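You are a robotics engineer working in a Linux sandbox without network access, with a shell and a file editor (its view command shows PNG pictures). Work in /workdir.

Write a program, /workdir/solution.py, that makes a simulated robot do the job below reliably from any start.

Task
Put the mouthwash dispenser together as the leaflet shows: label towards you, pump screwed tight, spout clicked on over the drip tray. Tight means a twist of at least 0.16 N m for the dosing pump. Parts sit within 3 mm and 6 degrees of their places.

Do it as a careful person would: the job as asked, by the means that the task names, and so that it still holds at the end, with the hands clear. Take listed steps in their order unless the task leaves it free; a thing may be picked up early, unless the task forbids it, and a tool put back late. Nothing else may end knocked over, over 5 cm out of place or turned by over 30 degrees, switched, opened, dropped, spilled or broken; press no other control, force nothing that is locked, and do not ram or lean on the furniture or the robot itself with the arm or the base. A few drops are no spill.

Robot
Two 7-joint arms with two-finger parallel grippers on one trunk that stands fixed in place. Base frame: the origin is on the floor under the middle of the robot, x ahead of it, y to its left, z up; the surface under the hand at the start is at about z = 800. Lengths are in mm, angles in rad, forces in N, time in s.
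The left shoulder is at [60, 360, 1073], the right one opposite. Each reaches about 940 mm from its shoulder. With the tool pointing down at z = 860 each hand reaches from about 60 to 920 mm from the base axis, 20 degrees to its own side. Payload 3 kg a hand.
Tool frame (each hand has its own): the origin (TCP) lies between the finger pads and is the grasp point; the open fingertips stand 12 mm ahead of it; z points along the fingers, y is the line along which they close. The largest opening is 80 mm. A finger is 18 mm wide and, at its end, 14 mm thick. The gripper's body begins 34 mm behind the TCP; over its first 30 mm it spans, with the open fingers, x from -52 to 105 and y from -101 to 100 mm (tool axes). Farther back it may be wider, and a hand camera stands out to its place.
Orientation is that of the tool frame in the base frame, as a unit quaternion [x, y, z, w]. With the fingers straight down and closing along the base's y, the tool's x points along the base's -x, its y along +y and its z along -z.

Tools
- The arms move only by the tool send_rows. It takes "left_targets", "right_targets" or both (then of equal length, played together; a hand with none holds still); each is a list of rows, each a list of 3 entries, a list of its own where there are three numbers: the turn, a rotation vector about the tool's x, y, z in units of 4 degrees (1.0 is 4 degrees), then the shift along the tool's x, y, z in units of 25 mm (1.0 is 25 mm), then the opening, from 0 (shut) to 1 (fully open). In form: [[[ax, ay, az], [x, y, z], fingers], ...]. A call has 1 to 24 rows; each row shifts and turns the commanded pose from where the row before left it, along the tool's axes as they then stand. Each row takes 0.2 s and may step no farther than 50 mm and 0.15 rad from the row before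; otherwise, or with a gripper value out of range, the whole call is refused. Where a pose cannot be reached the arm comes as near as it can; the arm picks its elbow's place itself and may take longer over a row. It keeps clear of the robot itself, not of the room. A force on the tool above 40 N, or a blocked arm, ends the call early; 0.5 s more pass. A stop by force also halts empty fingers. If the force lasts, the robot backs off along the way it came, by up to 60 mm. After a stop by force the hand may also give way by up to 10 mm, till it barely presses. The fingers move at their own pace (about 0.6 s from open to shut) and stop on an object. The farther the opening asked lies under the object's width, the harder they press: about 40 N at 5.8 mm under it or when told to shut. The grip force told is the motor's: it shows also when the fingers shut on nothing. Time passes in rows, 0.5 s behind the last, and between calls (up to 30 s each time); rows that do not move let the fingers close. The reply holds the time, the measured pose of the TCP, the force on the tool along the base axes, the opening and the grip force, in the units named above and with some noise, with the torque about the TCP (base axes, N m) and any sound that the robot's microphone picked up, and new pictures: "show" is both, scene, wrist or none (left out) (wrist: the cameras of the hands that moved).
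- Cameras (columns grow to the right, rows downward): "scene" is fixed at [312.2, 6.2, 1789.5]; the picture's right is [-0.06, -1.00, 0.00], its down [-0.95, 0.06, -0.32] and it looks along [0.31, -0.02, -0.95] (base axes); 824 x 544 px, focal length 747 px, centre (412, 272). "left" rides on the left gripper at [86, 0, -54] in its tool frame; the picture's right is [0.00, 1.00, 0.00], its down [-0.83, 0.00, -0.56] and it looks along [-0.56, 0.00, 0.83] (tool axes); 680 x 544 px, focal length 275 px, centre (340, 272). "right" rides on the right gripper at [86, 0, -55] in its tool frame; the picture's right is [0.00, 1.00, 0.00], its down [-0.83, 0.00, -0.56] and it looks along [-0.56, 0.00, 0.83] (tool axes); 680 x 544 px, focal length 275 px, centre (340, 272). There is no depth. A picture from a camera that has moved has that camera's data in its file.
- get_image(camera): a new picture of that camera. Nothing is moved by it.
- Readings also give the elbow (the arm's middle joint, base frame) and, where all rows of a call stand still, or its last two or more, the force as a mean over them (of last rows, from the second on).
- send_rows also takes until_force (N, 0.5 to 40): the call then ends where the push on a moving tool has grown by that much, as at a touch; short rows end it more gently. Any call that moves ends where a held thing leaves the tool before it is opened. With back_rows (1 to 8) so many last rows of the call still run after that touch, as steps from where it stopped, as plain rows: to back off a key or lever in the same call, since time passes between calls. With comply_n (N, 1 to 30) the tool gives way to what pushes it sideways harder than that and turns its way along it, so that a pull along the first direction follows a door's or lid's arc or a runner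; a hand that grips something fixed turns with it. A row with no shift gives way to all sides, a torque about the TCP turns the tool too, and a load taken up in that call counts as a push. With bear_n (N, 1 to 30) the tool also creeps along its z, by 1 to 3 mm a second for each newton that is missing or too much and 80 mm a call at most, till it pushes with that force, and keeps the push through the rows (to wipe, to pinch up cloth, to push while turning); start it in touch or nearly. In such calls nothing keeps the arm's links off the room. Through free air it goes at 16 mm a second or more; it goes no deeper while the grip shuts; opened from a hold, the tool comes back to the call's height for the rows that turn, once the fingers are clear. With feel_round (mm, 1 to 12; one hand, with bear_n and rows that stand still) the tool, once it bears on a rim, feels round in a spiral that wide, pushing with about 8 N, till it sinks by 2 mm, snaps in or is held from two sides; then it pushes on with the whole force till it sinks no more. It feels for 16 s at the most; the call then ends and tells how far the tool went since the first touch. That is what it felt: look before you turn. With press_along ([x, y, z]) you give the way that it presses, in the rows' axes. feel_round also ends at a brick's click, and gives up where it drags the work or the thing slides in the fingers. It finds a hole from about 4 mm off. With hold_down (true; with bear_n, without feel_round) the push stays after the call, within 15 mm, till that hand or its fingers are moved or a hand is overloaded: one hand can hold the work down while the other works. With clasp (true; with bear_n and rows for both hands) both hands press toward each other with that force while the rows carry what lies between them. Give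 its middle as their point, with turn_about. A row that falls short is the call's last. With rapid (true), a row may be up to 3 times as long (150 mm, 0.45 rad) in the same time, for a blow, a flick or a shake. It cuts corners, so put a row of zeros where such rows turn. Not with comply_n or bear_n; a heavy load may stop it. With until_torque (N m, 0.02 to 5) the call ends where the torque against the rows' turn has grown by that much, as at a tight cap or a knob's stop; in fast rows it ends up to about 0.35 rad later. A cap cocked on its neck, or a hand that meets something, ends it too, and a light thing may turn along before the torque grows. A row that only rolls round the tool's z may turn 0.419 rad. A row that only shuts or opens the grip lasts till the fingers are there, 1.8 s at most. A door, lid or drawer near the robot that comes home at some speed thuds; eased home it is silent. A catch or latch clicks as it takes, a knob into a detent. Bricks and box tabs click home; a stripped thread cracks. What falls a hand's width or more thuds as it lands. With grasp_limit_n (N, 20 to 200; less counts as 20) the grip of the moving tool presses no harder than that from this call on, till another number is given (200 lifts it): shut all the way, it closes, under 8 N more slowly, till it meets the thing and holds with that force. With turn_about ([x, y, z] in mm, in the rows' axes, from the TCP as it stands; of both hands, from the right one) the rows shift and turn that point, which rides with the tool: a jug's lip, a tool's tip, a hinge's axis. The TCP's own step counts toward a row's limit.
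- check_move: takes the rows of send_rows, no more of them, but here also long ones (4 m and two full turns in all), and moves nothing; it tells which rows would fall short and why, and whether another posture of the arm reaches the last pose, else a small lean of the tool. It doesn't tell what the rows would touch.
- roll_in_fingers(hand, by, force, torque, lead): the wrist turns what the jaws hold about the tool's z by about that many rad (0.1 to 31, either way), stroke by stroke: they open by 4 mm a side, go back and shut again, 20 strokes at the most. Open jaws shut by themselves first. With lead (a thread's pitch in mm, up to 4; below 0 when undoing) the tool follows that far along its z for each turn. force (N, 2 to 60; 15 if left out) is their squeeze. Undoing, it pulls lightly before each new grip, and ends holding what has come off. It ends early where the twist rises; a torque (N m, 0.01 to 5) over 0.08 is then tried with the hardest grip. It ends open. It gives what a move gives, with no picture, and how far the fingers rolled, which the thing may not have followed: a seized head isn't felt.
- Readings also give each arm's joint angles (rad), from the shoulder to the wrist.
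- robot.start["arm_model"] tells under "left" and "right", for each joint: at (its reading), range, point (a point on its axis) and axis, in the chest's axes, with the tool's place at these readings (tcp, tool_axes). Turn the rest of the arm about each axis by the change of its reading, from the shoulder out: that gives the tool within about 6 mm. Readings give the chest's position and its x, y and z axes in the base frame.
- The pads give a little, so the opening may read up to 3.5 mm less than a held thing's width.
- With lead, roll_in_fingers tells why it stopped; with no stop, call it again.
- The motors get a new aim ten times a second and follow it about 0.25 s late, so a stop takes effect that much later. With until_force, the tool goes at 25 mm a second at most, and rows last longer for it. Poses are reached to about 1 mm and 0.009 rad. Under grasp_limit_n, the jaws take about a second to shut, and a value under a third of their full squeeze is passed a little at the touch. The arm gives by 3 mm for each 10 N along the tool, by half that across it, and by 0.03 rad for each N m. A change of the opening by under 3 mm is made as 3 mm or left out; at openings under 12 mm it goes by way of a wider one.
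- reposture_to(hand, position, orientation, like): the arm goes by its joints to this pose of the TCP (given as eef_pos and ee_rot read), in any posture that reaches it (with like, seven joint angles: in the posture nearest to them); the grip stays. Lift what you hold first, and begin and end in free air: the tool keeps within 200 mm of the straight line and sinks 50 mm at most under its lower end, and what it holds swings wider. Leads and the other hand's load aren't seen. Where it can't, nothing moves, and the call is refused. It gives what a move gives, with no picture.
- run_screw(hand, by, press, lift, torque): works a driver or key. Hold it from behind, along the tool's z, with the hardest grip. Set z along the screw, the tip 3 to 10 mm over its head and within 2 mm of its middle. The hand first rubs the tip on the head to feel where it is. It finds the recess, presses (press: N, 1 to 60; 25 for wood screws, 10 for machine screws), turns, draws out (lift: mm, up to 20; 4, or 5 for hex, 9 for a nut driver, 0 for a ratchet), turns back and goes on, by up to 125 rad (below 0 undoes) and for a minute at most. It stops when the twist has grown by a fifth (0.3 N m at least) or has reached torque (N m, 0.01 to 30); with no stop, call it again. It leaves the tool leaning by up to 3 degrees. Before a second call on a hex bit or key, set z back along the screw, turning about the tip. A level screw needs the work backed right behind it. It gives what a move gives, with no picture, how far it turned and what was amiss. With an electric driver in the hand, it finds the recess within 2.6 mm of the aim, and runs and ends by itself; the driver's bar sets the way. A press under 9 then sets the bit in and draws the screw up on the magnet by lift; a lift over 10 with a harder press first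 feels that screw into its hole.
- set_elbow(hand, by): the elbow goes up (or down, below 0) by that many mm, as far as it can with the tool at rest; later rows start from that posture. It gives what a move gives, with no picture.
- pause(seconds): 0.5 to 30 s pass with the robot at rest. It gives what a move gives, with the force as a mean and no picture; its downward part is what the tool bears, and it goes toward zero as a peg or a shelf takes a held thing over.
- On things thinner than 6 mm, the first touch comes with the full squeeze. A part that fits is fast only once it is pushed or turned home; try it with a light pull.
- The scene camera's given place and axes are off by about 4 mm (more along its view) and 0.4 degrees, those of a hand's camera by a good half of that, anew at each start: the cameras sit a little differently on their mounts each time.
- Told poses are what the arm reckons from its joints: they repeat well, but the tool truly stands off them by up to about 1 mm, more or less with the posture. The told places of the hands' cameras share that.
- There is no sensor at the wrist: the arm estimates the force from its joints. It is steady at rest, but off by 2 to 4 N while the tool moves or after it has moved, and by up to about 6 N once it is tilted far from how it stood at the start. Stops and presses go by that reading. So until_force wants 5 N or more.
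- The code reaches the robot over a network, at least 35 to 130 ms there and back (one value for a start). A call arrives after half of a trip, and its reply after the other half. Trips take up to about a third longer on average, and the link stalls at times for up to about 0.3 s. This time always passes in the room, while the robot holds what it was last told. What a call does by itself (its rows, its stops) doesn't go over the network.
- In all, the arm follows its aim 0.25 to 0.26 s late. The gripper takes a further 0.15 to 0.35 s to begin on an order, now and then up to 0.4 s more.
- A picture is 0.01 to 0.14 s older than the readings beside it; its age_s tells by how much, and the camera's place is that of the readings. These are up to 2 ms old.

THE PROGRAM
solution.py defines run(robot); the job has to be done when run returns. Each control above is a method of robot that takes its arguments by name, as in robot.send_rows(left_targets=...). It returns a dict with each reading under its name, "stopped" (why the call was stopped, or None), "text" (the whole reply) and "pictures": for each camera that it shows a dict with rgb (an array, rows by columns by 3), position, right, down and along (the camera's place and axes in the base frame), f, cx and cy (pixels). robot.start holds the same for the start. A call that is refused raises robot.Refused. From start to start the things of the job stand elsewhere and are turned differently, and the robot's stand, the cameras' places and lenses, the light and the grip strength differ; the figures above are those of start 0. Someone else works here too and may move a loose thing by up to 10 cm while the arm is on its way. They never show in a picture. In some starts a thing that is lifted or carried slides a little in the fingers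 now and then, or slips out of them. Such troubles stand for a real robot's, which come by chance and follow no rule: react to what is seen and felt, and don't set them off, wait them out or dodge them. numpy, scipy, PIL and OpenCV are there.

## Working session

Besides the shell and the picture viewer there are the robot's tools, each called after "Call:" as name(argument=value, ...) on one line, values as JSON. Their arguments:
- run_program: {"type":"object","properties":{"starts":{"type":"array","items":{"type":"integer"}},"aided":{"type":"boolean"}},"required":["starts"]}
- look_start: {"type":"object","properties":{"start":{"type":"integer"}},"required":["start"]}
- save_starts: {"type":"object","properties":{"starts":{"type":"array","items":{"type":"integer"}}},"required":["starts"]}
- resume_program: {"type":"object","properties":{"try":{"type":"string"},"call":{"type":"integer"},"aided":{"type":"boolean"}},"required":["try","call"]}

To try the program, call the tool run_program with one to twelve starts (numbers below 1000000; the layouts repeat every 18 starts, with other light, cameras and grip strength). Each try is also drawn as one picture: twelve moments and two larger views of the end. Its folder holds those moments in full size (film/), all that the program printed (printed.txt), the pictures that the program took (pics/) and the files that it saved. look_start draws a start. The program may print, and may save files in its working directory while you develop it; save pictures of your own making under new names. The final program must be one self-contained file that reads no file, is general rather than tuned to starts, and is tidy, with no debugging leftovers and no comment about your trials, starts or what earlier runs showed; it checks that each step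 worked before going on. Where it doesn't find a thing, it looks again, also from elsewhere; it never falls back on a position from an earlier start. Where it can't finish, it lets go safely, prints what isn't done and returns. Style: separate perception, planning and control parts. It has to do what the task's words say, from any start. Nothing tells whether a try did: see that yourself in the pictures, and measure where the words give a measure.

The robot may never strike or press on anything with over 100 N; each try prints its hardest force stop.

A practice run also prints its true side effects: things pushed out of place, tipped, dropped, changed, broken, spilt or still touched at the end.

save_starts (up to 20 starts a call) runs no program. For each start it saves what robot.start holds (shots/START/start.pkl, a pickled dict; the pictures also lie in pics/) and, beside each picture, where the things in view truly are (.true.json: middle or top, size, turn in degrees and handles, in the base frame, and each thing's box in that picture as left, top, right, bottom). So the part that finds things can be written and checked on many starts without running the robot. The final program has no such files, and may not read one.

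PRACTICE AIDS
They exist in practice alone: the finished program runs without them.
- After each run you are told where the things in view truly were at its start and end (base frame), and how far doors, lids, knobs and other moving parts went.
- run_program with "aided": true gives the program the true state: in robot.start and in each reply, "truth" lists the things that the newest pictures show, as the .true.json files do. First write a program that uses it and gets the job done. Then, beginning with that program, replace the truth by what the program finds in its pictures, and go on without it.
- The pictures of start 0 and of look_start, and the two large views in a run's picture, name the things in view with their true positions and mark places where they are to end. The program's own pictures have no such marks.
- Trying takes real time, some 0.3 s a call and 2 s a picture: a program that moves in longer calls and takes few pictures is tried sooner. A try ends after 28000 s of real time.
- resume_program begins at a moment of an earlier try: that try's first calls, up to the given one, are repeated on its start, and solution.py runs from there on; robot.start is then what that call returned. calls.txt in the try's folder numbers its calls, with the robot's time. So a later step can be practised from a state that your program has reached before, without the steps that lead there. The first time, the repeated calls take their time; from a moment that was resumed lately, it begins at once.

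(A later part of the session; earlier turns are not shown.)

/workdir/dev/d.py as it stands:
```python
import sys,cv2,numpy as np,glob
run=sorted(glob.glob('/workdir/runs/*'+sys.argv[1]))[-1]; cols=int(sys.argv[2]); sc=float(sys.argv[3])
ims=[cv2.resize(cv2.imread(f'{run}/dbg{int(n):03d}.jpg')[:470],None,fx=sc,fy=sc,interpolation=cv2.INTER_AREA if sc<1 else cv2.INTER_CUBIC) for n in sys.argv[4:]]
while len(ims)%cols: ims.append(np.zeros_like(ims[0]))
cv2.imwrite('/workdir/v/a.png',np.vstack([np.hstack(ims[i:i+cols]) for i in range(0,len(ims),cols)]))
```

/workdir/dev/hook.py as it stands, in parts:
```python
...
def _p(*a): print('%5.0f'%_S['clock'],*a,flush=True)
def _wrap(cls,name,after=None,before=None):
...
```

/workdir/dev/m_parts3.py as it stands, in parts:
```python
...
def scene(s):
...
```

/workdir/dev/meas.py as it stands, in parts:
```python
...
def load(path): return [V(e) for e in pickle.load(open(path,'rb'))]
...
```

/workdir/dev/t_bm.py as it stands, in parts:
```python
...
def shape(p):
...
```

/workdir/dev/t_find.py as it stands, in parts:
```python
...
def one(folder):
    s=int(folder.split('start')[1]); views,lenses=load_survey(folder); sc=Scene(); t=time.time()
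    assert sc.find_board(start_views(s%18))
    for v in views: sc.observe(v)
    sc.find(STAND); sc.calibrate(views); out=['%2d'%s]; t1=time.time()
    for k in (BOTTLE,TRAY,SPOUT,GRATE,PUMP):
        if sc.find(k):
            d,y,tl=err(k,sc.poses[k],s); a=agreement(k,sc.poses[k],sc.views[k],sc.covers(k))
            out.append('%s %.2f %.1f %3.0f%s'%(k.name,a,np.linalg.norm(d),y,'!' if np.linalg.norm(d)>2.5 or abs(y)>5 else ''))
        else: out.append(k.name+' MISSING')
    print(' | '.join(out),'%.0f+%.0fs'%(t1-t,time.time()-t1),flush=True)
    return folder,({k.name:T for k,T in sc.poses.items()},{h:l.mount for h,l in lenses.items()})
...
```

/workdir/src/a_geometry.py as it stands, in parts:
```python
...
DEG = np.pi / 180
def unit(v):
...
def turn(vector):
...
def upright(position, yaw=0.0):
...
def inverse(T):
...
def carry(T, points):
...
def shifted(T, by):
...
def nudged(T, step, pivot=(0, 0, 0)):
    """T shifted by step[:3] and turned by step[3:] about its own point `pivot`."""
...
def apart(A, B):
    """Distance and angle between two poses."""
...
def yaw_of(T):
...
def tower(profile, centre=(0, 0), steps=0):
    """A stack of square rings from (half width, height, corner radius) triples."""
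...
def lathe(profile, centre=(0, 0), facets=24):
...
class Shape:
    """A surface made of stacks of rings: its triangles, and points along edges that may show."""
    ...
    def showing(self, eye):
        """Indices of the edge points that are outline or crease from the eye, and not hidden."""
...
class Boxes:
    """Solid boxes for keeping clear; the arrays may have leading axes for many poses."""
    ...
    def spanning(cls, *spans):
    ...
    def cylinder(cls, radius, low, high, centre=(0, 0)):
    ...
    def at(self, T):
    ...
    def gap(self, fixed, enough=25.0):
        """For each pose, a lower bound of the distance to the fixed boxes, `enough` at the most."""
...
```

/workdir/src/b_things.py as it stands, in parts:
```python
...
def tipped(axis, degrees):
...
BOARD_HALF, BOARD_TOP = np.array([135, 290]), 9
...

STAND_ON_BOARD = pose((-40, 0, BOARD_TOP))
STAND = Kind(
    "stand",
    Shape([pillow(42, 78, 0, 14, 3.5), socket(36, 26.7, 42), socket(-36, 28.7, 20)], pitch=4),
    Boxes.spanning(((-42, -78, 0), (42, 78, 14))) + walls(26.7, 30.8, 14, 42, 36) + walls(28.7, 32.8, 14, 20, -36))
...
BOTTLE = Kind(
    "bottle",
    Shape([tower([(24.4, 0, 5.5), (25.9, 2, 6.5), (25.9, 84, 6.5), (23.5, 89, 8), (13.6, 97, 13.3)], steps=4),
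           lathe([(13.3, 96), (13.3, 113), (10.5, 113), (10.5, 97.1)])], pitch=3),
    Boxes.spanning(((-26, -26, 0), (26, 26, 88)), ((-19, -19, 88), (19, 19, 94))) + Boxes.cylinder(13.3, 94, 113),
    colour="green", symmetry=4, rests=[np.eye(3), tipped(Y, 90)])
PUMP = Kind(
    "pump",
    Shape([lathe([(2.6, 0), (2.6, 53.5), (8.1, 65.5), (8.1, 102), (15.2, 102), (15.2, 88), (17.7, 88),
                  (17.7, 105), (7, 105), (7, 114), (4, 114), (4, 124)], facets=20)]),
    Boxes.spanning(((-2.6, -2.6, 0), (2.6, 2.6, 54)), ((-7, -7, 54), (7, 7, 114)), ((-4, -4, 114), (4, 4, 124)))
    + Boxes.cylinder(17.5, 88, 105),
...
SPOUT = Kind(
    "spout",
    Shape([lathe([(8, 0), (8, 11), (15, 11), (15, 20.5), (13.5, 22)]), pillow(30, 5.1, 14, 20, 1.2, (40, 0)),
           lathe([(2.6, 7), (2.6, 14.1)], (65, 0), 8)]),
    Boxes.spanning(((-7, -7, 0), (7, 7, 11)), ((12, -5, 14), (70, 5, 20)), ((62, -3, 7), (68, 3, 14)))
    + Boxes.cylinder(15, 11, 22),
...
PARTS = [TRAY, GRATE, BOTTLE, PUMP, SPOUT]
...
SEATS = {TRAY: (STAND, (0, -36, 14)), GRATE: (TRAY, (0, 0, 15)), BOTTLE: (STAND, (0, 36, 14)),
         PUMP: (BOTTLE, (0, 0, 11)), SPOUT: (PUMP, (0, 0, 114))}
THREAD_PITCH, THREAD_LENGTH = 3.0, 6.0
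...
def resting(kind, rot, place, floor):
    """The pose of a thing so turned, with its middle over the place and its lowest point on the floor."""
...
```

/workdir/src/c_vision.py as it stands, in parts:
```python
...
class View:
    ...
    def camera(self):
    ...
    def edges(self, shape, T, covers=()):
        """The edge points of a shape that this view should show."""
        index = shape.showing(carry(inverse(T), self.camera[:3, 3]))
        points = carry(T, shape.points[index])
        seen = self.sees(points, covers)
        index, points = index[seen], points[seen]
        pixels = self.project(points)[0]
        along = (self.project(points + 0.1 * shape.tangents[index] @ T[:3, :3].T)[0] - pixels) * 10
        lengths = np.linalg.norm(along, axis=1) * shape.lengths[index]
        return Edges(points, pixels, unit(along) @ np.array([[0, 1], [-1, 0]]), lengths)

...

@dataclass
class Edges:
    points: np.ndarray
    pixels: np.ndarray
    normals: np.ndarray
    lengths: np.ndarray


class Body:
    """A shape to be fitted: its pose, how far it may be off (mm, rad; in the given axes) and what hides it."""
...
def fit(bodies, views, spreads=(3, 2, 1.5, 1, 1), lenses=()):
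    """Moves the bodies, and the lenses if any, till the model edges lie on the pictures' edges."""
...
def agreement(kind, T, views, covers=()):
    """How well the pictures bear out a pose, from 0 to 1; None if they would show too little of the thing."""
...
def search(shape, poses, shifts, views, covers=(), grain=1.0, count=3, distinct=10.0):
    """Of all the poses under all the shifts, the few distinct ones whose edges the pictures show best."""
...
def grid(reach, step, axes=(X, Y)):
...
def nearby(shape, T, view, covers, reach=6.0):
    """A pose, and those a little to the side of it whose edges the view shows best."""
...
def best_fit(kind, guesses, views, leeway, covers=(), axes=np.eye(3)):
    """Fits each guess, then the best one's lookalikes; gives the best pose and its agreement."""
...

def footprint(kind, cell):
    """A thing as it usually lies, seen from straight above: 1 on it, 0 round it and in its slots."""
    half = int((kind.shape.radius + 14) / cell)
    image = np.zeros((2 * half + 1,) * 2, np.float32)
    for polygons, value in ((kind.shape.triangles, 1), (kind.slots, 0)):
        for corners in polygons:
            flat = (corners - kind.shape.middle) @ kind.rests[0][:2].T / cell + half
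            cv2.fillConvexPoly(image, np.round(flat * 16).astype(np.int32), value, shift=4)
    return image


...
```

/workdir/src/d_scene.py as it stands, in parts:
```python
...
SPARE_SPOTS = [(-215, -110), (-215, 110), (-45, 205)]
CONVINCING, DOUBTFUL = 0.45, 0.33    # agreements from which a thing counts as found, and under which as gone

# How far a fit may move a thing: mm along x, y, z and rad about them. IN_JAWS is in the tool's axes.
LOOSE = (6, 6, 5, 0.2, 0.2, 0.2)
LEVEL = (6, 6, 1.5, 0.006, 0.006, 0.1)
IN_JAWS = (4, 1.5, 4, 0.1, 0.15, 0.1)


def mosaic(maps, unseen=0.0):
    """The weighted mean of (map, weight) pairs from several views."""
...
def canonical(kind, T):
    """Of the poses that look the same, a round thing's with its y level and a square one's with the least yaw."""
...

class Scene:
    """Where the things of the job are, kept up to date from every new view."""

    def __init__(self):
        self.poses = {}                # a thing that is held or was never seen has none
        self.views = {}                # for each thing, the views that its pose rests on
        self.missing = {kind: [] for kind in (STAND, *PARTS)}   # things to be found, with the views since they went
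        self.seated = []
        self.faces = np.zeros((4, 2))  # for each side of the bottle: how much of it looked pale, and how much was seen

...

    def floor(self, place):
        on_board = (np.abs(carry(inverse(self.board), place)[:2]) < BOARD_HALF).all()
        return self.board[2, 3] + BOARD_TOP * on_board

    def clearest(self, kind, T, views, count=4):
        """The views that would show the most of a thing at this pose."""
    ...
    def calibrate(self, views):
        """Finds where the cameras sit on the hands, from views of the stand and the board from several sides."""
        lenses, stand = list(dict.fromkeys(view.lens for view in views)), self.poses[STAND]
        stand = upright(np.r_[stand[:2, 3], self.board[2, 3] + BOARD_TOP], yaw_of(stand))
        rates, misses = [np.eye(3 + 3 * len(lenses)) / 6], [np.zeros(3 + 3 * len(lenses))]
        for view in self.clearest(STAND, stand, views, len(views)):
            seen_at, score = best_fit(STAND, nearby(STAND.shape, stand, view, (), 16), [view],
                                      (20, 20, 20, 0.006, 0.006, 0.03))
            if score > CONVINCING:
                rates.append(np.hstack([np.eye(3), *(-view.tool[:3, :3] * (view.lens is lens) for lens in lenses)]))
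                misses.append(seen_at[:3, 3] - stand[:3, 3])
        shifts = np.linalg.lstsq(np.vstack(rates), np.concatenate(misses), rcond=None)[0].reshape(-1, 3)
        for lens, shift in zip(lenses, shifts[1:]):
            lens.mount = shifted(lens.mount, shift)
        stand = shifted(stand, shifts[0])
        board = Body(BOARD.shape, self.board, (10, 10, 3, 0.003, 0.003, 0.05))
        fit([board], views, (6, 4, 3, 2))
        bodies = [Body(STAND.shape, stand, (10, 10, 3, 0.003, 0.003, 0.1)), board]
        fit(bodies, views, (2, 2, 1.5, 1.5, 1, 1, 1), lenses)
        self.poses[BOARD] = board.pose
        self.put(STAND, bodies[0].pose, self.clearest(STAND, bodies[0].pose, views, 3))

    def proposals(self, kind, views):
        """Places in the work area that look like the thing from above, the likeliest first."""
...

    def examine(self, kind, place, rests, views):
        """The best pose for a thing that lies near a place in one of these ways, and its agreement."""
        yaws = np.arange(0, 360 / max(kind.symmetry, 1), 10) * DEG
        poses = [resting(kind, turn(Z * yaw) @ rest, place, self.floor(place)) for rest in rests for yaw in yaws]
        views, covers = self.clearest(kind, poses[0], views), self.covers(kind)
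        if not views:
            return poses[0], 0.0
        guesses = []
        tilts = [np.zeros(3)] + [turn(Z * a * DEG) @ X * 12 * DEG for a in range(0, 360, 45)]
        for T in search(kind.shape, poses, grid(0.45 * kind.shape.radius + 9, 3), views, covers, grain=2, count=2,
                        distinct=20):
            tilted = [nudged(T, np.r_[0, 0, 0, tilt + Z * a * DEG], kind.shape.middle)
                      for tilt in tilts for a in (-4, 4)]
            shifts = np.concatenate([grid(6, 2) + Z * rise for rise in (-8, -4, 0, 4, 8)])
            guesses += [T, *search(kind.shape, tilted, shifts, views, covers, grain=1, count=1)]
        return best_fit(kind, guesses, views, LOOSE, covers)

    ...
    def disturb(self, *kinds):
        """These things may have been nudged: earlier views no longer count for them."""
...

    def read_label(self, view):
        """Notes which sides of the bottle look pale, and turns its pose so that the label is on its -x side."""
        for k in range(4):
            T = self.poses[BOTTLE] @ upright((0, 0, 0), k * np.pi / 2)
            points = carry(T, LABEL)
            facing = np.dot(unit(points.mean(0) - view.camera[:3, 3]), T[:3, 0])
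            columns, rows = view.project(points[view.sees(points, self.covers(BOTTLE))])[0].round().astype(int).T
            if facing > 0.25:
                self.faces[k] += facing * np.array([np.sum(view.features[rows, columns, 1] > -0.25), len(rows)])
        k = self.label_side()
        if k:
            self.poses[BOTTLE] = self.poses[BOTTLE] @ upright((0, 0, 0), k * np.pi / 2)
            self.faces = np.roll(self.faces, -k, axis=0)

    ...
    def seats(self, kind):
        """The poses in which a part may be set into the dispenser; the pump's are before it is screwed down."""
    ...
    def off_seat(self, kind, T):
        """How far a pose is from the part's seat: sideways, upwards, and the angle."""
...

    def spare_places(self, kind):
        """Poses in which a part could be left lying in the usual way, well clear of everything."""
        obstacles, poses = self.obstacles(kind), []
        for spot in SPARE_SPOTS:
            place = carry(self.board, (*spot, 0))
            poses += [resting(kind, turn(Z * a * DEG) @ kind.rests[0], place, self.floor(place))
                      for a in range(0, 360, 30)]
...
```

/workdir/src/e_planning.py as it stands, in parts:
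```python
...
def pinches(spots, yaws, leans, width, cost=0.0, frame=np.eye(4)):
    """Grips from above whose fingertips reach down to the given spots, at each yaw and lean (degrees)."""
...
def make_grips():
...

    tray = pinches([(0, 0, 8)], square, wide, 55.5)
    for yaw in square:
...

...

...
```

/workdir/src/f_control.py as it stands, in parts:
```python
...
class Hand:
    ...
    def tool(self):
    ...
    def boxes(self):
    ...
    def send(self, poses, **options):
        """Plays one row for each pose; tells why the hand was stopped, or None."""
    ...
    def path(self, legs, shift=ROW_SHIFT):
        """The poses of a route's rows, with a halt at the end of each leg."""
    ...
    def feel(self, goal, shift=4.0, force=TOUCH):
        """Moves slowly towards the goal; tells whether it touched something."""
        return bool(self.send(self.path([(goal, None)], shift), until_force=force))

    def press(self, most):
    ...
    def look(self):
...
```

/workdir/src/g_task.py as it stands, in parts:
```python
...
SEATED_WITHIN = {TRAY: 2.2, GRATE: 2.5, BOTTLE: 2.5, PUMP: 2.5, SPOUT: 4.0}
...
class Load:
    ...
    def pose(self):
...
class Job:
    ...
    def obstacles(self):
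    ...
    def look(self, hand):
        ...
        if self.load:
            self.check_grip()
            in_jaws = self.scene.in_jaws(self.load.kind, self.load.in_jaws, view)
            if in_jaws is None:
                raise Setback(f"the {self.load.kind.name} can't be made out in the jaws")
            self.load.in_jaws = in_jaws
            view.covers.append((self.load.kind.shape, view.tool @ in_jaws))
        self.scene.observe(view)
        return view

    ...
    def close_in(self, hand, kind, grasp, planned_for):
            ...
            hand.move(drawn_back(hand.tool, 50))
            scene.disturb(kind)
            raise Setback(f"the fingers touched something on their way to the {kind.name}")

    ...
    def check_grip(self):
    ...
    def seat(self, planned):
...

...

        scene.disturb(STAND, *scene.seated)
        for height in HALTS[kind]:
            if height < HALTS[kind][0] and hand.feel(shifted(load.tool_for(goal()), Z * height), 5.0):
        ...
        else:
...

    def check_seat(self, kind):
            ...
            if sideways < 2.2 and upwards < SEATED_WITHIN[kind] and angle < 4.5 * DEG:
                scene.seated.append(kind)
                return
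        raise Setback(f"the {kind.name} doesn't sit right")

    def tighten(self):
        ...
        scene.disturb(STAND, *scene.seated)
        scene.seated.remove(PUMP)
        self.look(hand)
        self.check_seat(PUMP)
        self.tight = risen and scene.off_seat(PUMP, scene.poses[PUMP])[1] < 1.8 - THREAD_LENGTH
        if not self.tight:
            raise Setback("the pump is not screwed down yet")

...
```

```bash
cd /workdir && export OMP_NUM_THREADS=1 && python - <<'E'
p='src/b_things.py'; s=open(p).read()
s=s.replace("""    Shape([tower([(24.4, 0, 5.5), (25.9, 2, 6.5), (25.9, 84, 6.5), (23.5, 89, 8), (13.6, 97, 13.3)], steps=4),
           lathe([(13.3, 96), (13.3, 113), (10.5, 113), (10.5, 97.1)])], pitch=3),
    Boxes.spanning(((-26, -26, 0), (26, 26, 88)), ((-19, -19, 88), (19, 19, 94))) + Boxes.cylinder(13.3, 94, 113),""",
"""    Shape([tower([(22.6, 0, 4.5), (25.6, 3, 7.5), (25.6, 83.7, 7.5), (24.5, 87.2, 10.6), (12.1, 97.5, 10.2)], steps=4),
           lathe([(13.8, 92), (13.8, 112.4), (12.8, 113.4), (10, 113.4), (10, 97.6)])], pitch=3),
    Boxes.spanning(((-26, -26, 0), (26, 26, 88)), ((-19, -19, 88), (19, 19, 94))) + Boxes.cylinder(13.8, 94, 113),""")
s=s.replace("STAND_ON_BOARD = pose((-40, 0, BOARD_TOP))\n","")
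open(p,'w').write(s)

p='src/c_vision.py'; s=open(p).read()
old=s[s.index("def footprint(kind"):]
s=s.replace("def footprint(kind",'''def refit(kind, expected, view, snug, free, covers, axes=np.eye(3)):
    """A pose close to the expected one and its agreement, unless a pose farther off fits the view clearly better."""
    body = Body(kind.shape, expected, snug, covers, axes)
    fit([body], [view])
    score = agreement(kind, body.pose, [view], covers) or 0.0
    rival = best_fit(kind, nearby(kind.shape, expected, view, covers), [view], free, covers, axes)
    return rival if rival[1] > score + 0.07 else (body.pose, score)


def footprint(kind''')
open(p,'w').write(s)

p='src/d_scene.py'; s=open(p).read()
s=s.replace("""LEVEL = (6, 6, 1.5, 0.006, 0.006, 0.1)
IN_JAWS = (4, 1.5, 4, 0.1, 0.15, 0.1)
""","""LEVEL = (6, 6, 1.5, 0.006, 0.006, 0.1)
IN_JAWS = (4, 1.5, 4, 0.1, 0.15, 0.1)
SNUG = (0.4, 0.4, 0.4, 0.015, 0.015, 0.015)
SEATED = (0.25, 0.25, 0.25, 0.004, 0.004, 0.01)
""")
s=s.replace("""        self.views = {}                # for each thing, the views that its pose rests on
""","")
s=s.replace("""        self.seated = []
""","""        self.seated = {}               # for each part that is in its seat, its pose in the frame of what it sits on
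""")
s=s.replace("self.put(STAND, bodies[0].pose, self.clearest(STAND, bodies[0].pose, views, 3))","self.put(STAND, bodies[0].pose)")
a=s.index("    def examine("); b=s.index("    def read_label(")
s=s[:a]+'''    def oddness(self, kind, T):
        """By how many mm a thing in this pose would be sunk into the table or hover over everything."""
        corners = carry(T, kind.shape.corners)
        hover = kind.boxes.at(T).gap(self.obstacles(kind))[0]
        return max(np.max(self.floor(corners) - corners[:, 2]), hover, 0)

    def examine(self, kind, place, rest, views):
        """The best pose for a thing that lies near a place in about this way."""
        yaws = np.arange(0, 360 / max(kind.symmetry * (abs(rest[2, 2]) > 0.9), 1), 10) * DEG
        poses = [resting(kind, turn(Z * yaw) @ rest, place, self.floor(place)) for yaw in yaws]
        views, covers = self.clearest(kind, poses[0], views), self.covers(kind)
        if not views:
            return Sighting(poses[0], 0.0, 0.0)
        guesses = []
        tilts = [np.zeros(3)] + [turn(Z * a * DEG) @ X * 12 * DEG for a in range(0, 360, 45)]
        for T in search(kind.shape, poses, grid(0.45 * kind.shape.radius + 9, 3), views, covers, grain=2, count=2,
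                        distinct=20):
            tilted = [nudged(T, np.r_[0, 0, 0, tilt + Z * a * DEG], kind.shape.middle)
                      for tilt in tilts for a in (-4, 4)]
            shifts = np.concatenate([grid(6, 2) + Z * rise for rise in (-8, -4, 0, 4, 8)])
            guesses += [T, *search(kind.shape, tilted, shifts, views, covers, grain=1, count=1)]
        T, score = best_fit(kind, guesses, views, LOOSE, covers)
        score -= 0.04 * max(self.oddness(kind, T) - 3, 0)
        length = np.mean([view.edges(kind.shape, T, covers).spans.sum() for view in views])
        return Sighting(T, score, (score - DOUBTFUL) * length)

    def find(self, kind):
        """Searches the views for a missing thing, lying in the usual way or any other; tells whether it is found."""
        views = self.missing[kind][-8:]
        places, sightings = self.proposals(kind, views), []
        for rests, place in itertools.product((kind.rests[:1], kind.rests[1:]), places):
            if all(sighting.agreement < CERTAIN for sighting in sightings):
                sightings += [self.examine(kind, place, rest, views) for rest in rests]
        sightings = [sighting for sighting in sightings if sighting.agreement > CONVINCING + 0.1 * (len(views) < 2)]
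        if not sightings:
            return False
        self.put(kind, max(sightings, key=lambda sighting: sighting.weight).pose)
        if kind is BOTTLE:
            self.faces[:] = 0
            for view in views:
                self.read_label(view)
        return True

    def put(self, kind, T):
        """Notes a thing's pose, and with it those of the parts that sit on it."""
        self.poses[kind] = canonical(kind, T)
        self.missing.pop(kind, None)
        for part, on_parent in self.seated.items():
            if SEATS[part][0] is kind:
                self.put(part, T @ on_parent)

    def lose(self, kind, views=()):
        """Marks a thing as missing; its last pose is still kept clear of."""
        self.missing[kind] = list(views)
        self.seated.pop(kind, None)

    def observe(self, view):
        for views in self.missing.values():
            views.append(view)
        for kind in (STAND, *PARTS):
            if kind in self.poses and kind not in self.missing:
                self.track(kind, view)
        if BOTTLE in self.poses and BOTTLE not in self.missing:
            self.read_label(view)

    def shown(self, kind, view):
        """The share of a thing's edges that a view shows from near by."""
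        T, eye = self.poses[kind], view.camera[:3, 3]
        if np.linalg.norm(carry(T, kind.shape.middle) - eye) > 280:
            return 0.0
        facing = kind.shape.showing(carry(inverse(T), eye))
        return len(view.edges(kind.shape, T, self.covers(kind)).points) / max(len(facing), 1)

    def track(self, kind, view):
        """Refines a thing's pose by a new view, or notices that it has gone."""
        fixed = kind is STAND or kind in self.seated
        if self.shown(kind, view) < (0.25 if fixed else 0.6):
            return
        T, score = refit(kind, self.poses[kind], view, *((SEATED, LEVEL) if fixed else (SNUG, LOOSE)),
                         self.covers(kind))
        if score >= DOUBTFUL:
            if kind not in self.seated or np.linalg.norm(T[:3, 3] - self.poses[kind][:3, 3]) < 2:
                self.put(kind, T)
        elif kind not in self.seated:
            self.lose(kind, [view])
            self.find(kind)

    def in_jaws(self, kind, expected, view):
        """A held thing's pose in the tool frame, or None if the view doesn't show it there."""
        axes, covers = view.tool[:3, :3], self.covers(kind)
        T, score = refit(kind, view.tool @ expected, view, SNUG, IN_JAWS, covers, axes)
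        for reach, swings in ((6, range(-9, 10, 3)), (20, range(-60, 61, 6))):
            if score < CERTAIN:
                poses = [view.tool @ pose(rot=tipped(Y, swing)) @ expected for swing in swings]
                guesses = search(kind.shape, poses, grid(reach, reach / 6, axes.T[::2]), [view], covers, 0.7, 3, 4.0)
                rival = best_fit(kind, guesses, [view], IN_JAWS, covers, axes)
                if rival[1] > score + 0.07:
                    T, score = rival
        return inverse(view.tool) @ T if score > DOUBTFUL else None

'''+s[b:]
s=s.replace("""CONVINCING, DOUBTFUL = 0.45, 0.33    # agreements from which a thing counts as found, and under which as gone
""","""CERTAIN, CONVINCING, DOUBTFUL = 0.65, 0.45, 0.33   # agreements: no need to search on, found, and gone if under
""")
s=s.replace("""class Scene:
""",'''@dataclass
class Sighting:
    pose: np.ndarray
    agreement: float
    weight: float         # grows with the length of the edges that agree


class Scene:
''')
s=s.replace("""    def floor(self, place):
        on_board = (np.abs(carry(inverse(self.board), place)[:2]) < BOARD_HALF).all()
""","""    def floor(self, places):
        on_board = (np.abs(carry(inverse(self.board), places)[..., :2]) < BOARD_HALF).all(-1)
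""")
s=s.replace("""    def spare_places(""",'''    def accept(self, kind, sunk=0.0):
        """Counts a part as seated from now on, this far under where it is set in."""
        seat = min(self.seats(kind), key=lambda seat: apart(seat, self.poses[kind])[1])
        if kind is SPOUT:
            seat = upright(seat[:3, 3], yaw_of(self.poses[kind]))
        self.seated[kind] = inverse(self.poses[SEATS[kind][0]]) @ shifted(seat, -Z * sunk)

    def spare_places(''')
open(p,'w').write(s)

p='src/c_vision.py'; s=open(p).read()
s=s.replace("""        lengths = np.linalg.norm(along, axis=1) * shape.lengths[index]
        return Edges(points, pixels, unit(along) @ np.array([[0, 1], [-1, 0]]), lengths)""","""        spans = shape.lengths[index]
        return Edges(points, pixels, unit(along) @ np.array([[0, 1], [-1, 0]]),
                     np.linalg.norm(along, axis=1) * spans, spans)""")
s=s.replace("""    lengths: np.ndarray


class Body""","""    lengths: np.ndarray   # how much of an edge each point stands for: in pixels,
    spans: np.ndarray     # and in mm


class Body""")
open(p,'w').write(s)

p='src/e_planning.py'; s=open(p).read()
s=s.replace("tray = pinches([(0, 0, 8)], square, wide, 55.5)","tray = pinches([(0, 0, 10)], square, wide, 55.5)")
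open(p,'w').write(s)

p='src/f_control.py'; s=open(p).read()
s=s.replace('''        """Moves slowly towards the goal; tells whether it touched something."""
        return bool(self.send(self.path([(goal, None)], shift), until_force=force))
''','''        """Moves slowly towards the goal till it touches something; an early touch has to be felt twice."""
        left = np.inf
        while self.send(self.path([(goal, None)], shift), until_force=force) and not self.emptied:
            left, before = apart(self.tool, goal)[0], left
            if left < 5 or left > before - 1.5:
                return True
        return False

    def feel_round(self, width):
        """Bears down and feels round in a spiral for the opening under what it holds."""
        down = self.tool[:3, :3].T @ -Z
        self.send([self.tool] * 2, bear_n=8, feel_round=width, press_along=down.tolist())
''')
open(p,'w').write(s)

p='src/g_task.py'; s=open(p).read()
s=s.replace("            scene.disturb(kind)\n","").replace("        scene.disturb(STAND, *scene.seated)\n","")
s=s.replace("""        self.check_grip()
        if scene.off_seat(kind, load.pose)[1] > SEATED_WITHIN[kind]:
""","""        self.check_grip()
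        if scene.off_seat(kind, load.pose)[1] > SEATED_WITHIN[kind]:
            hand.feel_round(4)
            hand.feel(shifted(hand.tool, -Z * (scene.off_seat(kind, load.pose)[1] + 2.5)), 3.0)
            self.check_grip()
        if scene.off_seat(kind, load.pose)[1] > SEATED_WITHIN[kind]:
""")
s=s.replace("""                scene.seated.append(kind)
""","""                scene.accept(kind)
""")
s=s.replace("""        scene.seated.remove(PUMP)
        self.look(hand)
        self.check_seat(PUMP)
        self.tight = risen and scene.off_seat(PUMP, scene.poses[PUMP])[1] < 1.8 - THREAD_LENGTH
""","""        del scene.seated[PUMP]
        self.look(hand)
        self.check_seat(PUMP)
        sunk = -scene.off_seat(PUMP, scene.poses[PUMP])[1]
        self.tight = risen and sunk > THREAD_LENGTH - 1.8
        scene.accept(PUMP, THREAD_LENGTH if self.tight else sunk)
""")
open(p,'w').write(s)
E
cat >> dev/hook.py <<'E'
_wrap(Hand,'feel_round',lambda h,r,w:_p('   feel_round',h.reply['text'][:300].split('clock')[0],h.tool[:3,3]))
E
dev/build.sh; time python dev/t_find.py 2>&1 | sed 's/sc.views\[k\]//' | tail -3; sed -i 's/sc.views\[k\]/sc.clearest(k,sc.poses[k],views,3)/' dev/t_find.py;  time python dev/t_find.py 37 43 12 51
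```

```text
    raise self._value
AttributeError: 'Scene' object has no attribute 'views'
37 | bottle 0.79 1.0  -1 | tray 0.85 1.2   0 | spout 0.79 0.7  -0 | grate 0.83 0.6   1 | pump 0.68 0.8  90! 18+18s
43 | bottle 0.81 0.5   0 | tray 0.80 0.2   0 | spout 0.82 1.2   0 | grate 0.66 0.7  -1 | pump 0.69 1.8  -0 17+22s
51 | bottle 0.81 0.6  -2 | tray 0.76 0.9   1 | spout 0.81 0.4  -0 | grate 0.83 1.1  -0 | pump 0.66 3.5 -94! 15+40s
12 | bottle 0.77 1.0   0 | tray 0.74 1.0  -0 | spout 0.74 1.0   1 | grate 0.65 1.5  -1 | pump 0.64 2.3  -1 15+54s
real	2m35.640s
user	5m4.860s
sys	0m1.860s

real	1m46.626s
user	3m15.734s
sys	0m2.375s
```

Call:
run_program(starts=[5,3,2,7], aided=true)

```text
start 5: the program ran to its end; ended at 416 s after 193 calls; force stops 0; side effects: none; picture: runs/019_start5/film.png
truly, at the start (base frame, mm): drip tray middle [571.0, 136.0, 820.0], turned 108.0 degrees; drip grate middle [681.0, 79.0, 820.0], turned 65.0 degrees; square mouthwash bottle middle [739.0, 165.0, 865.0], turned 75.0 degrees; dosing pump middle [671.0, -174.0, 822.0], turned 177.0 degrees; pump spout middle [561.0, -151.0, 812.0], turned -60.0 degrees; dispenser stand middle [650.0, -60.0, 830.0], turned -90.0 degrees; grey work board middle [690.0, -60.0, 857.0], turned -90.0 degrees; mug middle [750.0, 470.0, 847.0], turned 0.0 degrees
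truly, at the end (base frame, mm): drip tray middle [649.0, -96.0, 834.0], turned 0.0 degrees; drip grate middle [650.0, -96.0, 849.0], turned -91.0 degrees; square mouthwash bottle middle [649.0, -24.0, 879.0], turned -91.0 degrees; dosing pump middle [649.0, -24.0, 896.0], turned 179.0 degrees; pump spout middle [648.0, -51.0, 959.0], turned -92.0 degrees; mug middle [750.0, 470.0, 847.0], turned 0.0 degrees; cleaning check card middle [680.0, -540.0, 800.0], turned -88.0 degrees
0.6 0.5 0.3
  265    jaws 44 -> 44.4
  268   look 33 r [592.8 -11.5 971.3] head 167 lean 60 | bottle 0.73 [-0.9 -0.4  1.1], pump 0.77 [-0.9 -0.3  0.9]
  268    off seat pump 0.1 0.5 0.3
  268 TIGHTEN
  275   look 34 r [649.1 -23.3 989.7] head 75 lean 0 | tray 0.54 [ 0.  -0.   0.3], grate 0.92 [-0.8  0.   0.3], bottle 0.83 [-0.4 -0.4 -0.3], pump 0.61 [-0.5 -0.3  0. ]
  281    screw True the twist at the wrist rose to the torque asked for 12.549 [649.3 -23.9 933.5] 
  346    jaws 48 -> 47.1
  348   look 35 r [649.2 -23.4 994. ] head 108 lean 1 | tray 0.55 [ 0.4 -0.2  0.1], grate 0.88 [-0.5 -0.3  0.2], bottle 0.86 [ 0.4 -1.3  0.5], pump 0.59 [ 0.5 -0.5  0.4]
  348    off seat pump 0.8 -5.4 0.3
  348    off seat pump 0.8 -5.4 0.3
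  348 TAKE spout
  348    plan spout 103 holds; rS 2.4(2.4), lS 2.4(2.4), lS 2.7(2.5), rS 2.7(2.5)
  353   look 36 r [ 545.6 -126.3  892.3] head 102 lean 2 | stand 0.65 [ 0.3 -0.3  0.2], spout 0.84 [-0.4 -0.4  0.3], tray 0.66 [ 0.2 -0.1  0.4], grate 0.85 [-0.8 -0.2  0.5], bottle 0.72 [ 0.6 -0.3  1. ]
  356   look 37 r [ 545.4 -126.8  852.1] head 101 lean 2 | stand 0.63 [ 0.2 -0.2  0.3], spout 0.83 [-0.8 -0.3  0.4], tray 0.72 [-0.4 -0.1  0.3], grate 0.89 [-1.3 -0.1  0.5]
  363    jaws 0 -> 28.6
  366   look 38 r [ 546.6 -126.8  839.9] head 101 lean 2 | stand 0.62 [ 0.2 -0.2  0.3], tray 0.71 [-0.1 -0.2  0.4], grate 0.91 [-1.1 -0.1  0.6], spout 0.71 [-0.8  0.5 -0.9]
  366    plan spout 1 holds; rS 0.0(0.0)
  370 SEAT spout
  371   look 39 r [648.6 -23.3 989. ] head 71 lean 1 | tray 0.57 [-0.1  0.2  0.2], grate 0.93 [-0.8  0.2  0.3], bottle 0.78 [-0.1 -1.3  0.9], pump 0.62 [-0.2 -0.7  0.9], spout 0.78 [ 0.2  1.5 -1. ]
  376   look 40 r [649.  -25.1 990.1] head 71 lean 1 | tray 0.57 [-0.  -0.2  0.2], grate 0.92 [-0.7 -0.2  0.2], bottle 0.80 [-0.1 -2.   1. ], pump 0.61 [-0.2 -1.1  0.9], spout 0.78 [-0.4  0.7 -0.8]
  382    stop: the force on the tool changed by as much as w  [649.3 -24.6 978.1] F [ 0.2 -1.1  0.9] w 28.6
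  383    stop: the force on the tool changed by as much as w  [649.3 -25.  977.7] F [-2.7 -1.4 -0.7] w 28.6
  383    off seat spout 0.5 7.6 0.2
  401    feel_round  [648.5 -24.  970.3]
  401    off seat spout 1.9 0.3 1.3
  402    off seat spout 2.2 0.1 1.3
  406    stop:  snap [649.1 -23.1 969.2] F [-2.  -3.8 20.5] w 28.6
  409    jaws 39 -> 38.6
  411   look 41 r [ 648.1  -23.8 1029.1] head 70 lean 1 | pump 0.63 [-0.4 -0.2 -0.2], spout 0.80 [-0.2  0.  -0. ]
  411    off seat spout 1.0 0.2 1.6
The dispenser is put together.

start 3: the program ran to its end; ended at 373 s after 171 calls; force stops 0; side effects: none; picture: runs/019_start3/film.png
truly, at the start (base frame, mm): drip tray middle [594.0, 336.0, 818.0], turned -140.0 degrees; drip grate middle [618.0, 137.0, 820.0], turned 178.0 degrees; square mouthwash bottle middle [795.0, 184.0, 865.0], turned 49.0 degrees; dosing pump middle [620.0, -6.0, 822.0], turned -96.0 degrees; pump spout middle [797.0, 311.0, 818.0], turned 41.0 degrees; dispenser stand middle [700.0, 90.0, 830.0], turned -90.0 degrees; mug middle [800.0, 620.0, 847.0], turned 0.0 degrees; grey work board middle [740.0, 90.0, 857.0], turned -90.0 degrees; check stamp middle [900.0, -310.0, 834.0], turned -90.0 degrees; cleaning check card middle [730.0, -390.0, 800.0], turned -88.0 degrees
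truly, at the end (base frame, mm): drip tray middle [700.0, 54.0, 834.0], turned 90.0 degrees; drip grate middle [700.0, 54.0, 849.0], turned -90.0 degrees; square mouthwash bottle middle [700.0, 125.0, 879.0], turned -90.0 degrees; dosing pump middle [700.0, 125.0, 896.0], turned 116.0 degrees; pump spout middle [729.0, 262.0, 820.0], turned -144.0 degrees
truly, parts that move: glass cleaner spray trigger turns from 0 (shut) to 20 (open) degrees: -0 at the start, -0 to -0 on the way, -0 at the end; bathroom cleaner spray trigger turns from 0 (shut) to 20 (open) degrees: -0 at the start, -0 to -0 on the way, -0 at the end
0.79 [-0.2  0.9  0.8], pump 0.78 [-0.3  0.3  0.3]
  236   look 31 l [697.2 133.8 986.2] head -72 lean 58 | stand 0.77 [-0.1  0.4  0.8], tray 0.74 [0.  0.6 1. ], bottle 0.75 [-0.2  0.9  0.8], pump 0.74 [0.3 1.5 0.6]
  244    stop: the force on the tool changed by as much as w  [697.5 134.2 941. ] F [-0.7  0.   0.5] w 34.4
  244    off seat pump 0.9 0.4 0.1
  244    off seat pump 0.9 0.4 0.1
  245    jaws 44 -> 44.5
  247   look 32 l [681.7 182.2 972. ] head -72 lean 58 | stand 0.79 [-0.   0.6  0.5], bottle 0.86 [-0.7  1.1 -0.2], pump 0.69 [-0.3  0.8  0.4]
  247    off seat pump 0.3 1.3 0.1
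  247 TIGHTEN
  251   look 33 l [699.7 128.1 989.7] head -60 lean 0 | bottle 0.64 [ 0.1 -0.6  1.2], pump 0.63 [-0.5 -0.   0.8]
  258    screw True the twist at the wrist rose to the torque asked for 12.462 [699.2 126.1 934.2] 
  320    jaws 48 -> 47.7
  323   look 34 l [698.6 125.7 994.5] head -70 lean 0 | bottle 0.86 [-1.2  2.1  2.2], pump 0.62 [-0.6  1.7  1.4]
  323    off seat pump 0.7 -6.1 0.9
  323    off seat pump 0.7 -6.1 0.9
  323 TAKE spout
  323    plan spout 89 holds; lS 0.0(0.0), lS 0.4(0.2), lS 0.5(0.2), lS 0.7(0.7)
  330   look 35 l [782.7 299.1 897.5] head 41 lean 6 | spout 0.81 [0.1 0.2 0.9]
  333   look 36 l [779.1 295.8 857.6] head 41 lean 7 | spout 0.86 [0.  0.2 0.9]
  339    jaws 0 -> 28.9
  341   look 37 l [777.6 293.7 846. ] head 41 lean 7 | spout 0.79 [0.6 0.5 1.1]
  341    plan spout 1 holds; lS 0.0(0.0)
  344    stop: the held thing left the tool; the commanded p thud [ 770.2  279.3 1010.2] F [0.2 1.6 0.2] w 0.0
Setback: the left hand was stopped: stopped in row 9 (left hand): the held thing left the tool; the commanded pose is now the measured one.
Setback: the spout slipped out of the jaws.
  347   look 38 l [793.1 294.8 989. ] head 0 lean 0 | 
  351   look 39 l [797.7 323.3 986. ] head 80 lean 10 | 
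  351   find spout True [728.6 263.  819.7] tilt 179
  351 TAKE spout
  351    plan spout 0 holds; 
Setback: the hand can't get at the spout.
  351 TAKE spout
  351    plan spout 0 holds; 
Setback: the hand can't get at the spout.
  351 TAKE spout
  351    plan spout 0 holds; 
Setback: the hand can't get at the spout.
  351 TAKE spout
  351    plan spout 0 holds; 
Setback: the hand can't get at the spout.
  351 TAKE spout
  351    plan spout 0 holds; 
Setback: the hand can't get at the spout.
  351 TAKE spout
  351    plan spout 0 holds; 
Setback: the hand can't get at the spout.
Not done: the spout is not in its place; the spout is not clicked on.

start 2: the program ran to its end; ended at 254 s after 141 calls; force stops 0; side effects: gd pump is still touched; picture: runs/019_start2/film.png
truly, at the start (base frame, mm): drip tray middle [779.0, 208.0, 820.0], turned -75.0 degrees; drip grate middle [755.0, 112.0, 820.0], turned 91.0 degrees; square mouthwash bottle middle [744.0, -152.0, 865.0], turned -91.0 degrees; dosing pump middle [787.0, -268.0, 822.0], turned -22.0 degrees; pump spout middle [841.0, -236.0, 818.0], turned -90.0 degrees; dispenser stand middle [700.0, -10.0, 830.0], turned -90.0 degrees; grey work board middle [740.0, -10.0, 857.0], turned -90.0 degrees; glass cleaner spray trigger middle [963.0, 465.0, 1025.0], turned to -0.0 degrees (shut 0.0, open 20.0); measuring jug middle [970.0, 320.0, 872.0], turned 140.0 degrees; mug middle [800.0, 520.0, 847.0], turned 0.0 degrees
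truly, at the end (base frame, mm): drip tray middle [700.0, -46.0, 834.0], turned 180.0 degrees; drip grate middle [700.0, -47.0, 849.0], turned -90.0 degrees; square mouthwash bottle middle [701.0, 27.0, 879.0], turned -90.0 degrees; dosing pump middle [366.0, -410.0, 1071.0], turned -139.0 degrees; pump spout middle [841.0, -236.0, 818.0], turned -89.0 degrees
truly, parts that move: glass cleaner spray trigger turns from 0 (shut) to 20 (open) degrees: -0 at the start, -0 to -0 on the way, -0 at the end; bathroom cleaner spray trigger turns from 0 (shut) to 20 (open) degrees: -0 at the start, -0 to -0 on the way, -0 at the end; ink pad lid turns from 0 (shut) to 180 (open) degrees: 180 at the start, 180 to 180 on the way, 180 at the end
 rS 11.5(9.1), rS 13.1(11.6)
  202   look 25 r [ 714.2 -257.2  892.7] head 162 lean 32 | spout 0.78 [-0.2 -0.7 -1.2], pump 0.69 [-0.9 -0.7 -1.2]
  205   look 26 r [ 735.4 -256.4  858.6] head 162 lean 32 | spout 0.81 [ 0.2 -0.8 -1.2], pump 0.79 [-0.4 -0.8 -1.2]
  213    jaws 0 -> 35.1
  215   look 27 r [ 740.5 -257.   851.4] head 162 lean 32 | spout 0.82 [ 0.3 -0.7 -1.2], pump 0.34 [-0.5  0.4 -0.9]
  215    plan pump 1 holds; rS 2.4(0.0), rS 2.4(0.0), rS 2.4(0.0)
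  223 SEAT pump
  224   look 28 r [ 700.8   21.9 1049. ] head 74 lean 49 | bottle 0.57 [-0.9 -1.3 -0.7], pump 0.30 [ 2.  -1.2 -1.7]
Setback: the pump can't be made out in the jaws.
  224    plan pump 1 holds; rS 2.4(0.0), rS 2.4(0.0), rS 2.4(0.0)
  226 SEAT pump
  227   look 29 r [ 701.1   21.5 1050.7] head 89 lean 49 | bottle 0.62 [-0.9 -1.3 -0.7], pump 0.28 [ 1.7 -0.6 -2. ]
Setback: the pump can't be made out in the jaws.
  227    plan pump 1 holds; rS 2.4(0.0), rS 2.4(0.0), rS 2.4(0.0)
  230 SEAT pump
  231   look 30 r [ 698.8   20.8 1050.6] head 60 lean 50 | bottle 0.52 [-0.9 -1.3 -0.7], pump 0.32 [ 1.3 -1.3 -1. ]
Setback: the pump can't be made out in the jaws.
  231    plan pump 1 holds; rS 2.4(0.0), rS 2.4(0.0), rS 2.4(0.0)
  233 SEAT pump
  234   look 31 r [ 699.3   20.1 1049.6] head 74 lean 49 | bottle 0.57 [-0.9 -1.3 -0.7], pump 0.30 [ 1.5 -1.8 -2.1]
Setback: the pump can't be made out in the jaws.
  234    plan pump 1 holds; rS 2.4(0.0), rS 2.4(0.0), rS 2.4(0.0)
  237 SEAT pump
  238   look 32 r [ 700.7   21.4 1050.7] head 90 lean 49 | bottle 0.65 [-0.9 -1.3 -0.7], pump 0.29 [ 1.5 -0.8 -2. ]
Setback: the pump can't be made out in the jaws.
  238    plan pump 1 holds; rS 2.4(0.0), rS 2.4(0.0), rS 2.4(0.0)
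  241 SEAT pump
  242   look 33 r [ 699.    20.6 1050.8] head 60 lean 49 | bottle 0.55 [-0.9 -1.3 -0.7], pump 0.32 [ 1.4 -1.6 -1.9]
Setback: the pump can't be made out in the jaws.
  242    plan pump 1 holds; rS 2.4(0.0), rS 2.4(0.0), rS 2.4(0.0)
  244 SEAT pump
  245   look 34 r [ 699.1   21.2 1050. ] head 74 lean 50 | bottle 0.57 [-0.9 -1.3 -0.7], pump 0.29 [ 1.3 -1.7 -1.6]
Setback: the pump can't be made out in the jaws.
  245    plan pump 1 holds; rS 2.4(0.0), rS 2.4(0.0), rS 2.4(0.0)
  248 SEAT pump
  249   look 35 r [ 701.7   20.4 1049.6] head 89 lean 50 | bottle 0.63 [-0.9 -1.3 -0.7], pump 0.29 [ 1.3 -0.6 -2. ]
Setback: the pump can't be made out in the jaws.
Not done: the pump is not in its place; the spout is not in its place; the pump is not tight; the spout is not clicked on.

start 7: the program ran to its end; ended at 357 s after 161 calls; force stops 0; side effects: gd tray is still touched; picture: runs/019_start7/film.png
truly, at the start (base frame, mm): drip tray middle [636.0, 155.0, 820.0], turned -176.0 degrees; drip grate middle [629.0, -224.0, 826.0], turned 69.0 degrees; square mouthwash bottle middle [841.0, 21.0, 865.0], turned 11.0 degrees; dosing pump middle [742.0, -269.0, 822.0], turned 93.0 degrees; pump spout middle [664.0, -314.0, 818.0], turned -168.0 degrees; dispenser stand middle [700.0, -60.0, 830.0], turned -90.0 degrees; grey work board middle [740.0, -60.0, 857.0], turned -90.0 degrees; dispenser leaflet middle [983.0, -60.0, 933.0], turned -90.0 degrees; measuring jug middle [970.0, 270.0, 872.0], turned 140.0 degrees; glass cleaner spray trigger middle [963.0, 415.0, 1025.0], turned to -0.0 degrees (shut 0.0, open 20.0); mug middle [800.0, 470.0, 847.0], turned 0.0 degrees
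truly, at the end (base frame, mm): drip tray middle [390.0, -396.0, 1090.0], turned -150.0 degrees; drip grate middle [628.0, -223.0, 826.0], turned 69.0 degrees; square mouthwash bottle middle [841.0, 21.0, 865.0], turned 11.0 degrees; dosing pump middle [742.0, -269.0, 822.0], turned 93.0 degrees; pump spout middle [664.0, -314.0, 818.0], turned -168.0 degrees
truly, parts that move: glass cleaner spray trigger turns from 0 (shut) to 20 (open) degrees: -0 at the start, -0 to -0 on the way, -0 at the end
at tray 0.5 3.1 0.2
  284    feel_round  [694.4 -97.5 844.1]
  284    off seat tray 1.2 2.5 1.9
  285    stop: the force on the tool changed by as much as w  [694.4 -97.4 844.2] F [-1.  -0.1 -0.2] w 55.2
  286    stop: the force on the tool changed by as much as w  [694.3 -97.4 844.2] F [-0.5 -0.3 -0.5] w 55.2
  286    off seat tray 1.1 2.6 1.8
Setback: the tray didn't go in.
  287    plan tray 1 holds; rS 0.1(0.0), rS 3.0(0.0)
  288 SEAT tray
  289   look 23 r [695.1 -96.2 859. ] head 90 lean 1 | stand 0.52 [-2.1  1.8 -3.4], grate 0.21 [ 1.2 -0.3 -1. ], tray 0.61 [-0.2  0.6 -1. ]
  293   look 24 r [692.4 -97.2 858.5] head 89 lean 1 | stand 0.55 [-2.   1.8 -3.4], grate 0.18 [ 1.2 -0.3 -1. ], tray 0.62 [-0.9  0.6 -0.5]
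  297    stop: the force on the tool changed by as much as w  [692.6 -97.1 844.9] F [ 1.8 -0.9  0.6] w 55.2
  298    stop: the force on the tool changed by as much as w  [692.8 -97.1 844.7] F [-0.1 -0.7  0.8] w 55.2
  298    off seat tray 0.5 3.1 0.2
  315    feel_round  [691.5 -98.3 844.3]
  315    off seat tray 1.5 2.7 1.4
  316    stop: the force on the tool changed by as much as w  [691.6 -98.2 844.5] F [ 0.3  0.1 -1.5] w 55.2
  318    stop: the force on the tool changed by as much as w  [691.6 -98.1 844.5] F [-0.1  0.  -1.2] w 55.2
  318    off seat tray 1.4 2.9 1.5
Setback: the tray didn't go in.
  319    plan tray 1 holds; rS 0.1(0.0)
  320 SEAT tray
  320   look 25 r [693.  -97.2 858.8] head 88 lean 1 | stand 0.52 [-2.4  2.4 -3.6], grate 0.19 [ 1.2 -0.3 -1. ], tray 0.62 [-0.3  1.7 -1.1]
  325   look 26 r [690.2 -97.5 858.7] head 88 lean 1 | stand 0.53 [-2.3  2.5 -3.6], grate 0.24 [ 1.2 -0.3 -1. ], tray 0.61 [-0.   1.4 -0.3]
  331    stop: the force on the tool changed by as much as w  [690.9 -97.6 844.7] F [ 0.1  0.8 -1.2] w 55.2
  332    stop: the force on the tool changed by as much as w  [690.9 -97.6 844.7] F [ 0.2  0.6 -1.7] w 55.2
  332    off seat tray 0.5 3.3 0.2
  349    feel_round  [690.5 -98.9 844.1]
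  349    off seat tray 1.5 2.7 2.9
  350    stop: the force on the tool changed by as much as w  [690.5 -98.9 844.2] F [-0.7 -0.5 -1.4] w 55.2
  351    stop: the force on the tool changed by as much as w  [690.5 -98.9 844.2] F [-0.7 -0.7 -1.7] w 55.2
  351    off seat tray 1.5 2.8 2.7
Setback: the tray didn't go in.
Not done: the tray is not in its place; the grate is not in its place; the bottle is not in its place; the pump is not in its place; the spout is not in its place; the pump is not tight; the spout is not clicked on.
```

```bash
cd /workdir && cut -c1-170 runs/019_start7/printed.txt | head -40; python dev/d.py start2 2 1 27 28 && cp v/a.png v/b.png && python dev/d.py start7 2 1 12 23 && python -c "
import cv2,numpy as np
cv2.imwrite('v/a.png',np.vstack([cv2.imread('v/b.png'),cv2.imread('v/a.png')]))"
```

```text
   40   find stand True [698.8 -59.5 832.3] tilt 0
   40   find bottle True [841.6  21.8 863.8] tilt 0
   40   find tray True [635.9 156.3 819.2] tilt 1
   40   find spout True [ 663.5 -313.8  817.2] tilt 6
   40   find grate True [ 629.2 -223.3  825. ] tilt 13
   40   find pump True [ 741.5 -268.7  821.5] tilt 81
   40 TAKE tray
   40    plan tray 96 holds; rS 0.0(0.0), rS 0.0(0.0), rS 0.0(0.0), lS 0.4(0.0)
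   74   look 9 r [636.6 155.6 900.2] head 4 lean 1 | tray 0.73 [ 0.3  0.8 -0.8]
   77   look 10 r [637.5 155.  860. ] head 4 lean 1 | tray 0.73 [ 0.5  0.6 -0.9]
   84    jaws 0 -> 55.2
   86   look 11 r [636.4 154.8 848. ] head 4 lean 0 | tray 0.62 [ 0.2  0.1 -1. ]
   86    plan tray 1 holds; rS 0.0(0.0), rS 3.3(0.0)
   92 SEAT tray
   92   look 12 r [700.7 -92.2 861.2] head 90 lean 0 | stand 0.54 [-2.1  2.  -3.6], grate 0.12 [ 0.2  0.7 -1. ], tray 0.65 [-0.8  0.7 -0.9]
   97   look 13 r [697.2 -93.9 859.1] head 90 lean 1 | stand 0.49 [-2.   2.  -3.6], grate 0.12 [ 0.2  0.7 -1. ], tray 0.64 [-1.2  0.9 -1. ]
  102   look 14 r [697.8 -93.9 858.6] head 90 lean 1 | stand 0.50 [-2.   2.2 -3.5], grate 0.12 [ 0.2  0.7 -1. ], tray 0.65 [-0.5  1.1 -0.5]
  108    stop: the force on the tool changed by as much as w  [699.1 -94.1 844.7] F [ 0.6  0.4 -0.6] w 55.2
  109    stop: the force on the tool changed by as much as w  [699.1 -94.  844.7] F [ 0.7  0.2 -1.2] w 55.2
  109    off seat tray 0.8 3.0 0.2
  126    feel_round  [699.3 -95.1 844.4]
  126    off seat tray 1.6 2.7 1.6
  127    stop: the force on the tool changed by as much as w  [699.3 -95.1 844.5] F [ 0.6 -0.5  0.2] w 55.2
  128    stop: the force on the tool changed by as much as w  [699.3 -95.1 844.5] F [ 1.1 -0.2  0.3] w 55.2
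  128    off seat tray 1.6 2.8 1.6
Setback: the tray didn't go in.
  129    plan tray 1 holds; rS 0.0(0.0), rS 2.8(0.0)
  130 SEAT tray
  131   look 15 r [698.6 -93.4 859. ] head 90 lean 1 | stand 0.48 [-1.1  2.  -3.6], grate 0.18 [ 0.2  0.7 -1. ], tray 0.63 [-0.8  1.6 -1.1]
  137    stop: the force on the tool changed by as much as w  [698.2 -93.8 848.1] F [-0.7 -0.6  0. ] w 55.2
  138    stop: the force on the tool changed by as much as w  [698.5 -94.4 844.6] F [0.3 0.6 2.9] w 55.2
  139    stop: the force on the tool changed by as much as w  [698.4 -94.5 844.7] F [0.3 0.  2.7] w 55.2
  139    off seat tray 0.6 3.2 0.1
  156    feel_round  [698.8 -95.  844.2]
  156    off seat tray 1.1 2.7 0.9
  157    stop: the force on the tool changed by as much as w  [698.8 -95.  844.3] F [-0.8 -0.2 -0.7] w 55.2
  158    stop: the force on the tool changed by as much as w  [698.8 -95.  844.4] F [-0.5  0.3 -1.4] w 55.2
  158    off seat tray 1.1 2.9 0.9
Setback: the tray didn't go in.
  160    plan tray 1 holds; rS 0.0(0.0), rS 2.8(0.0)
```

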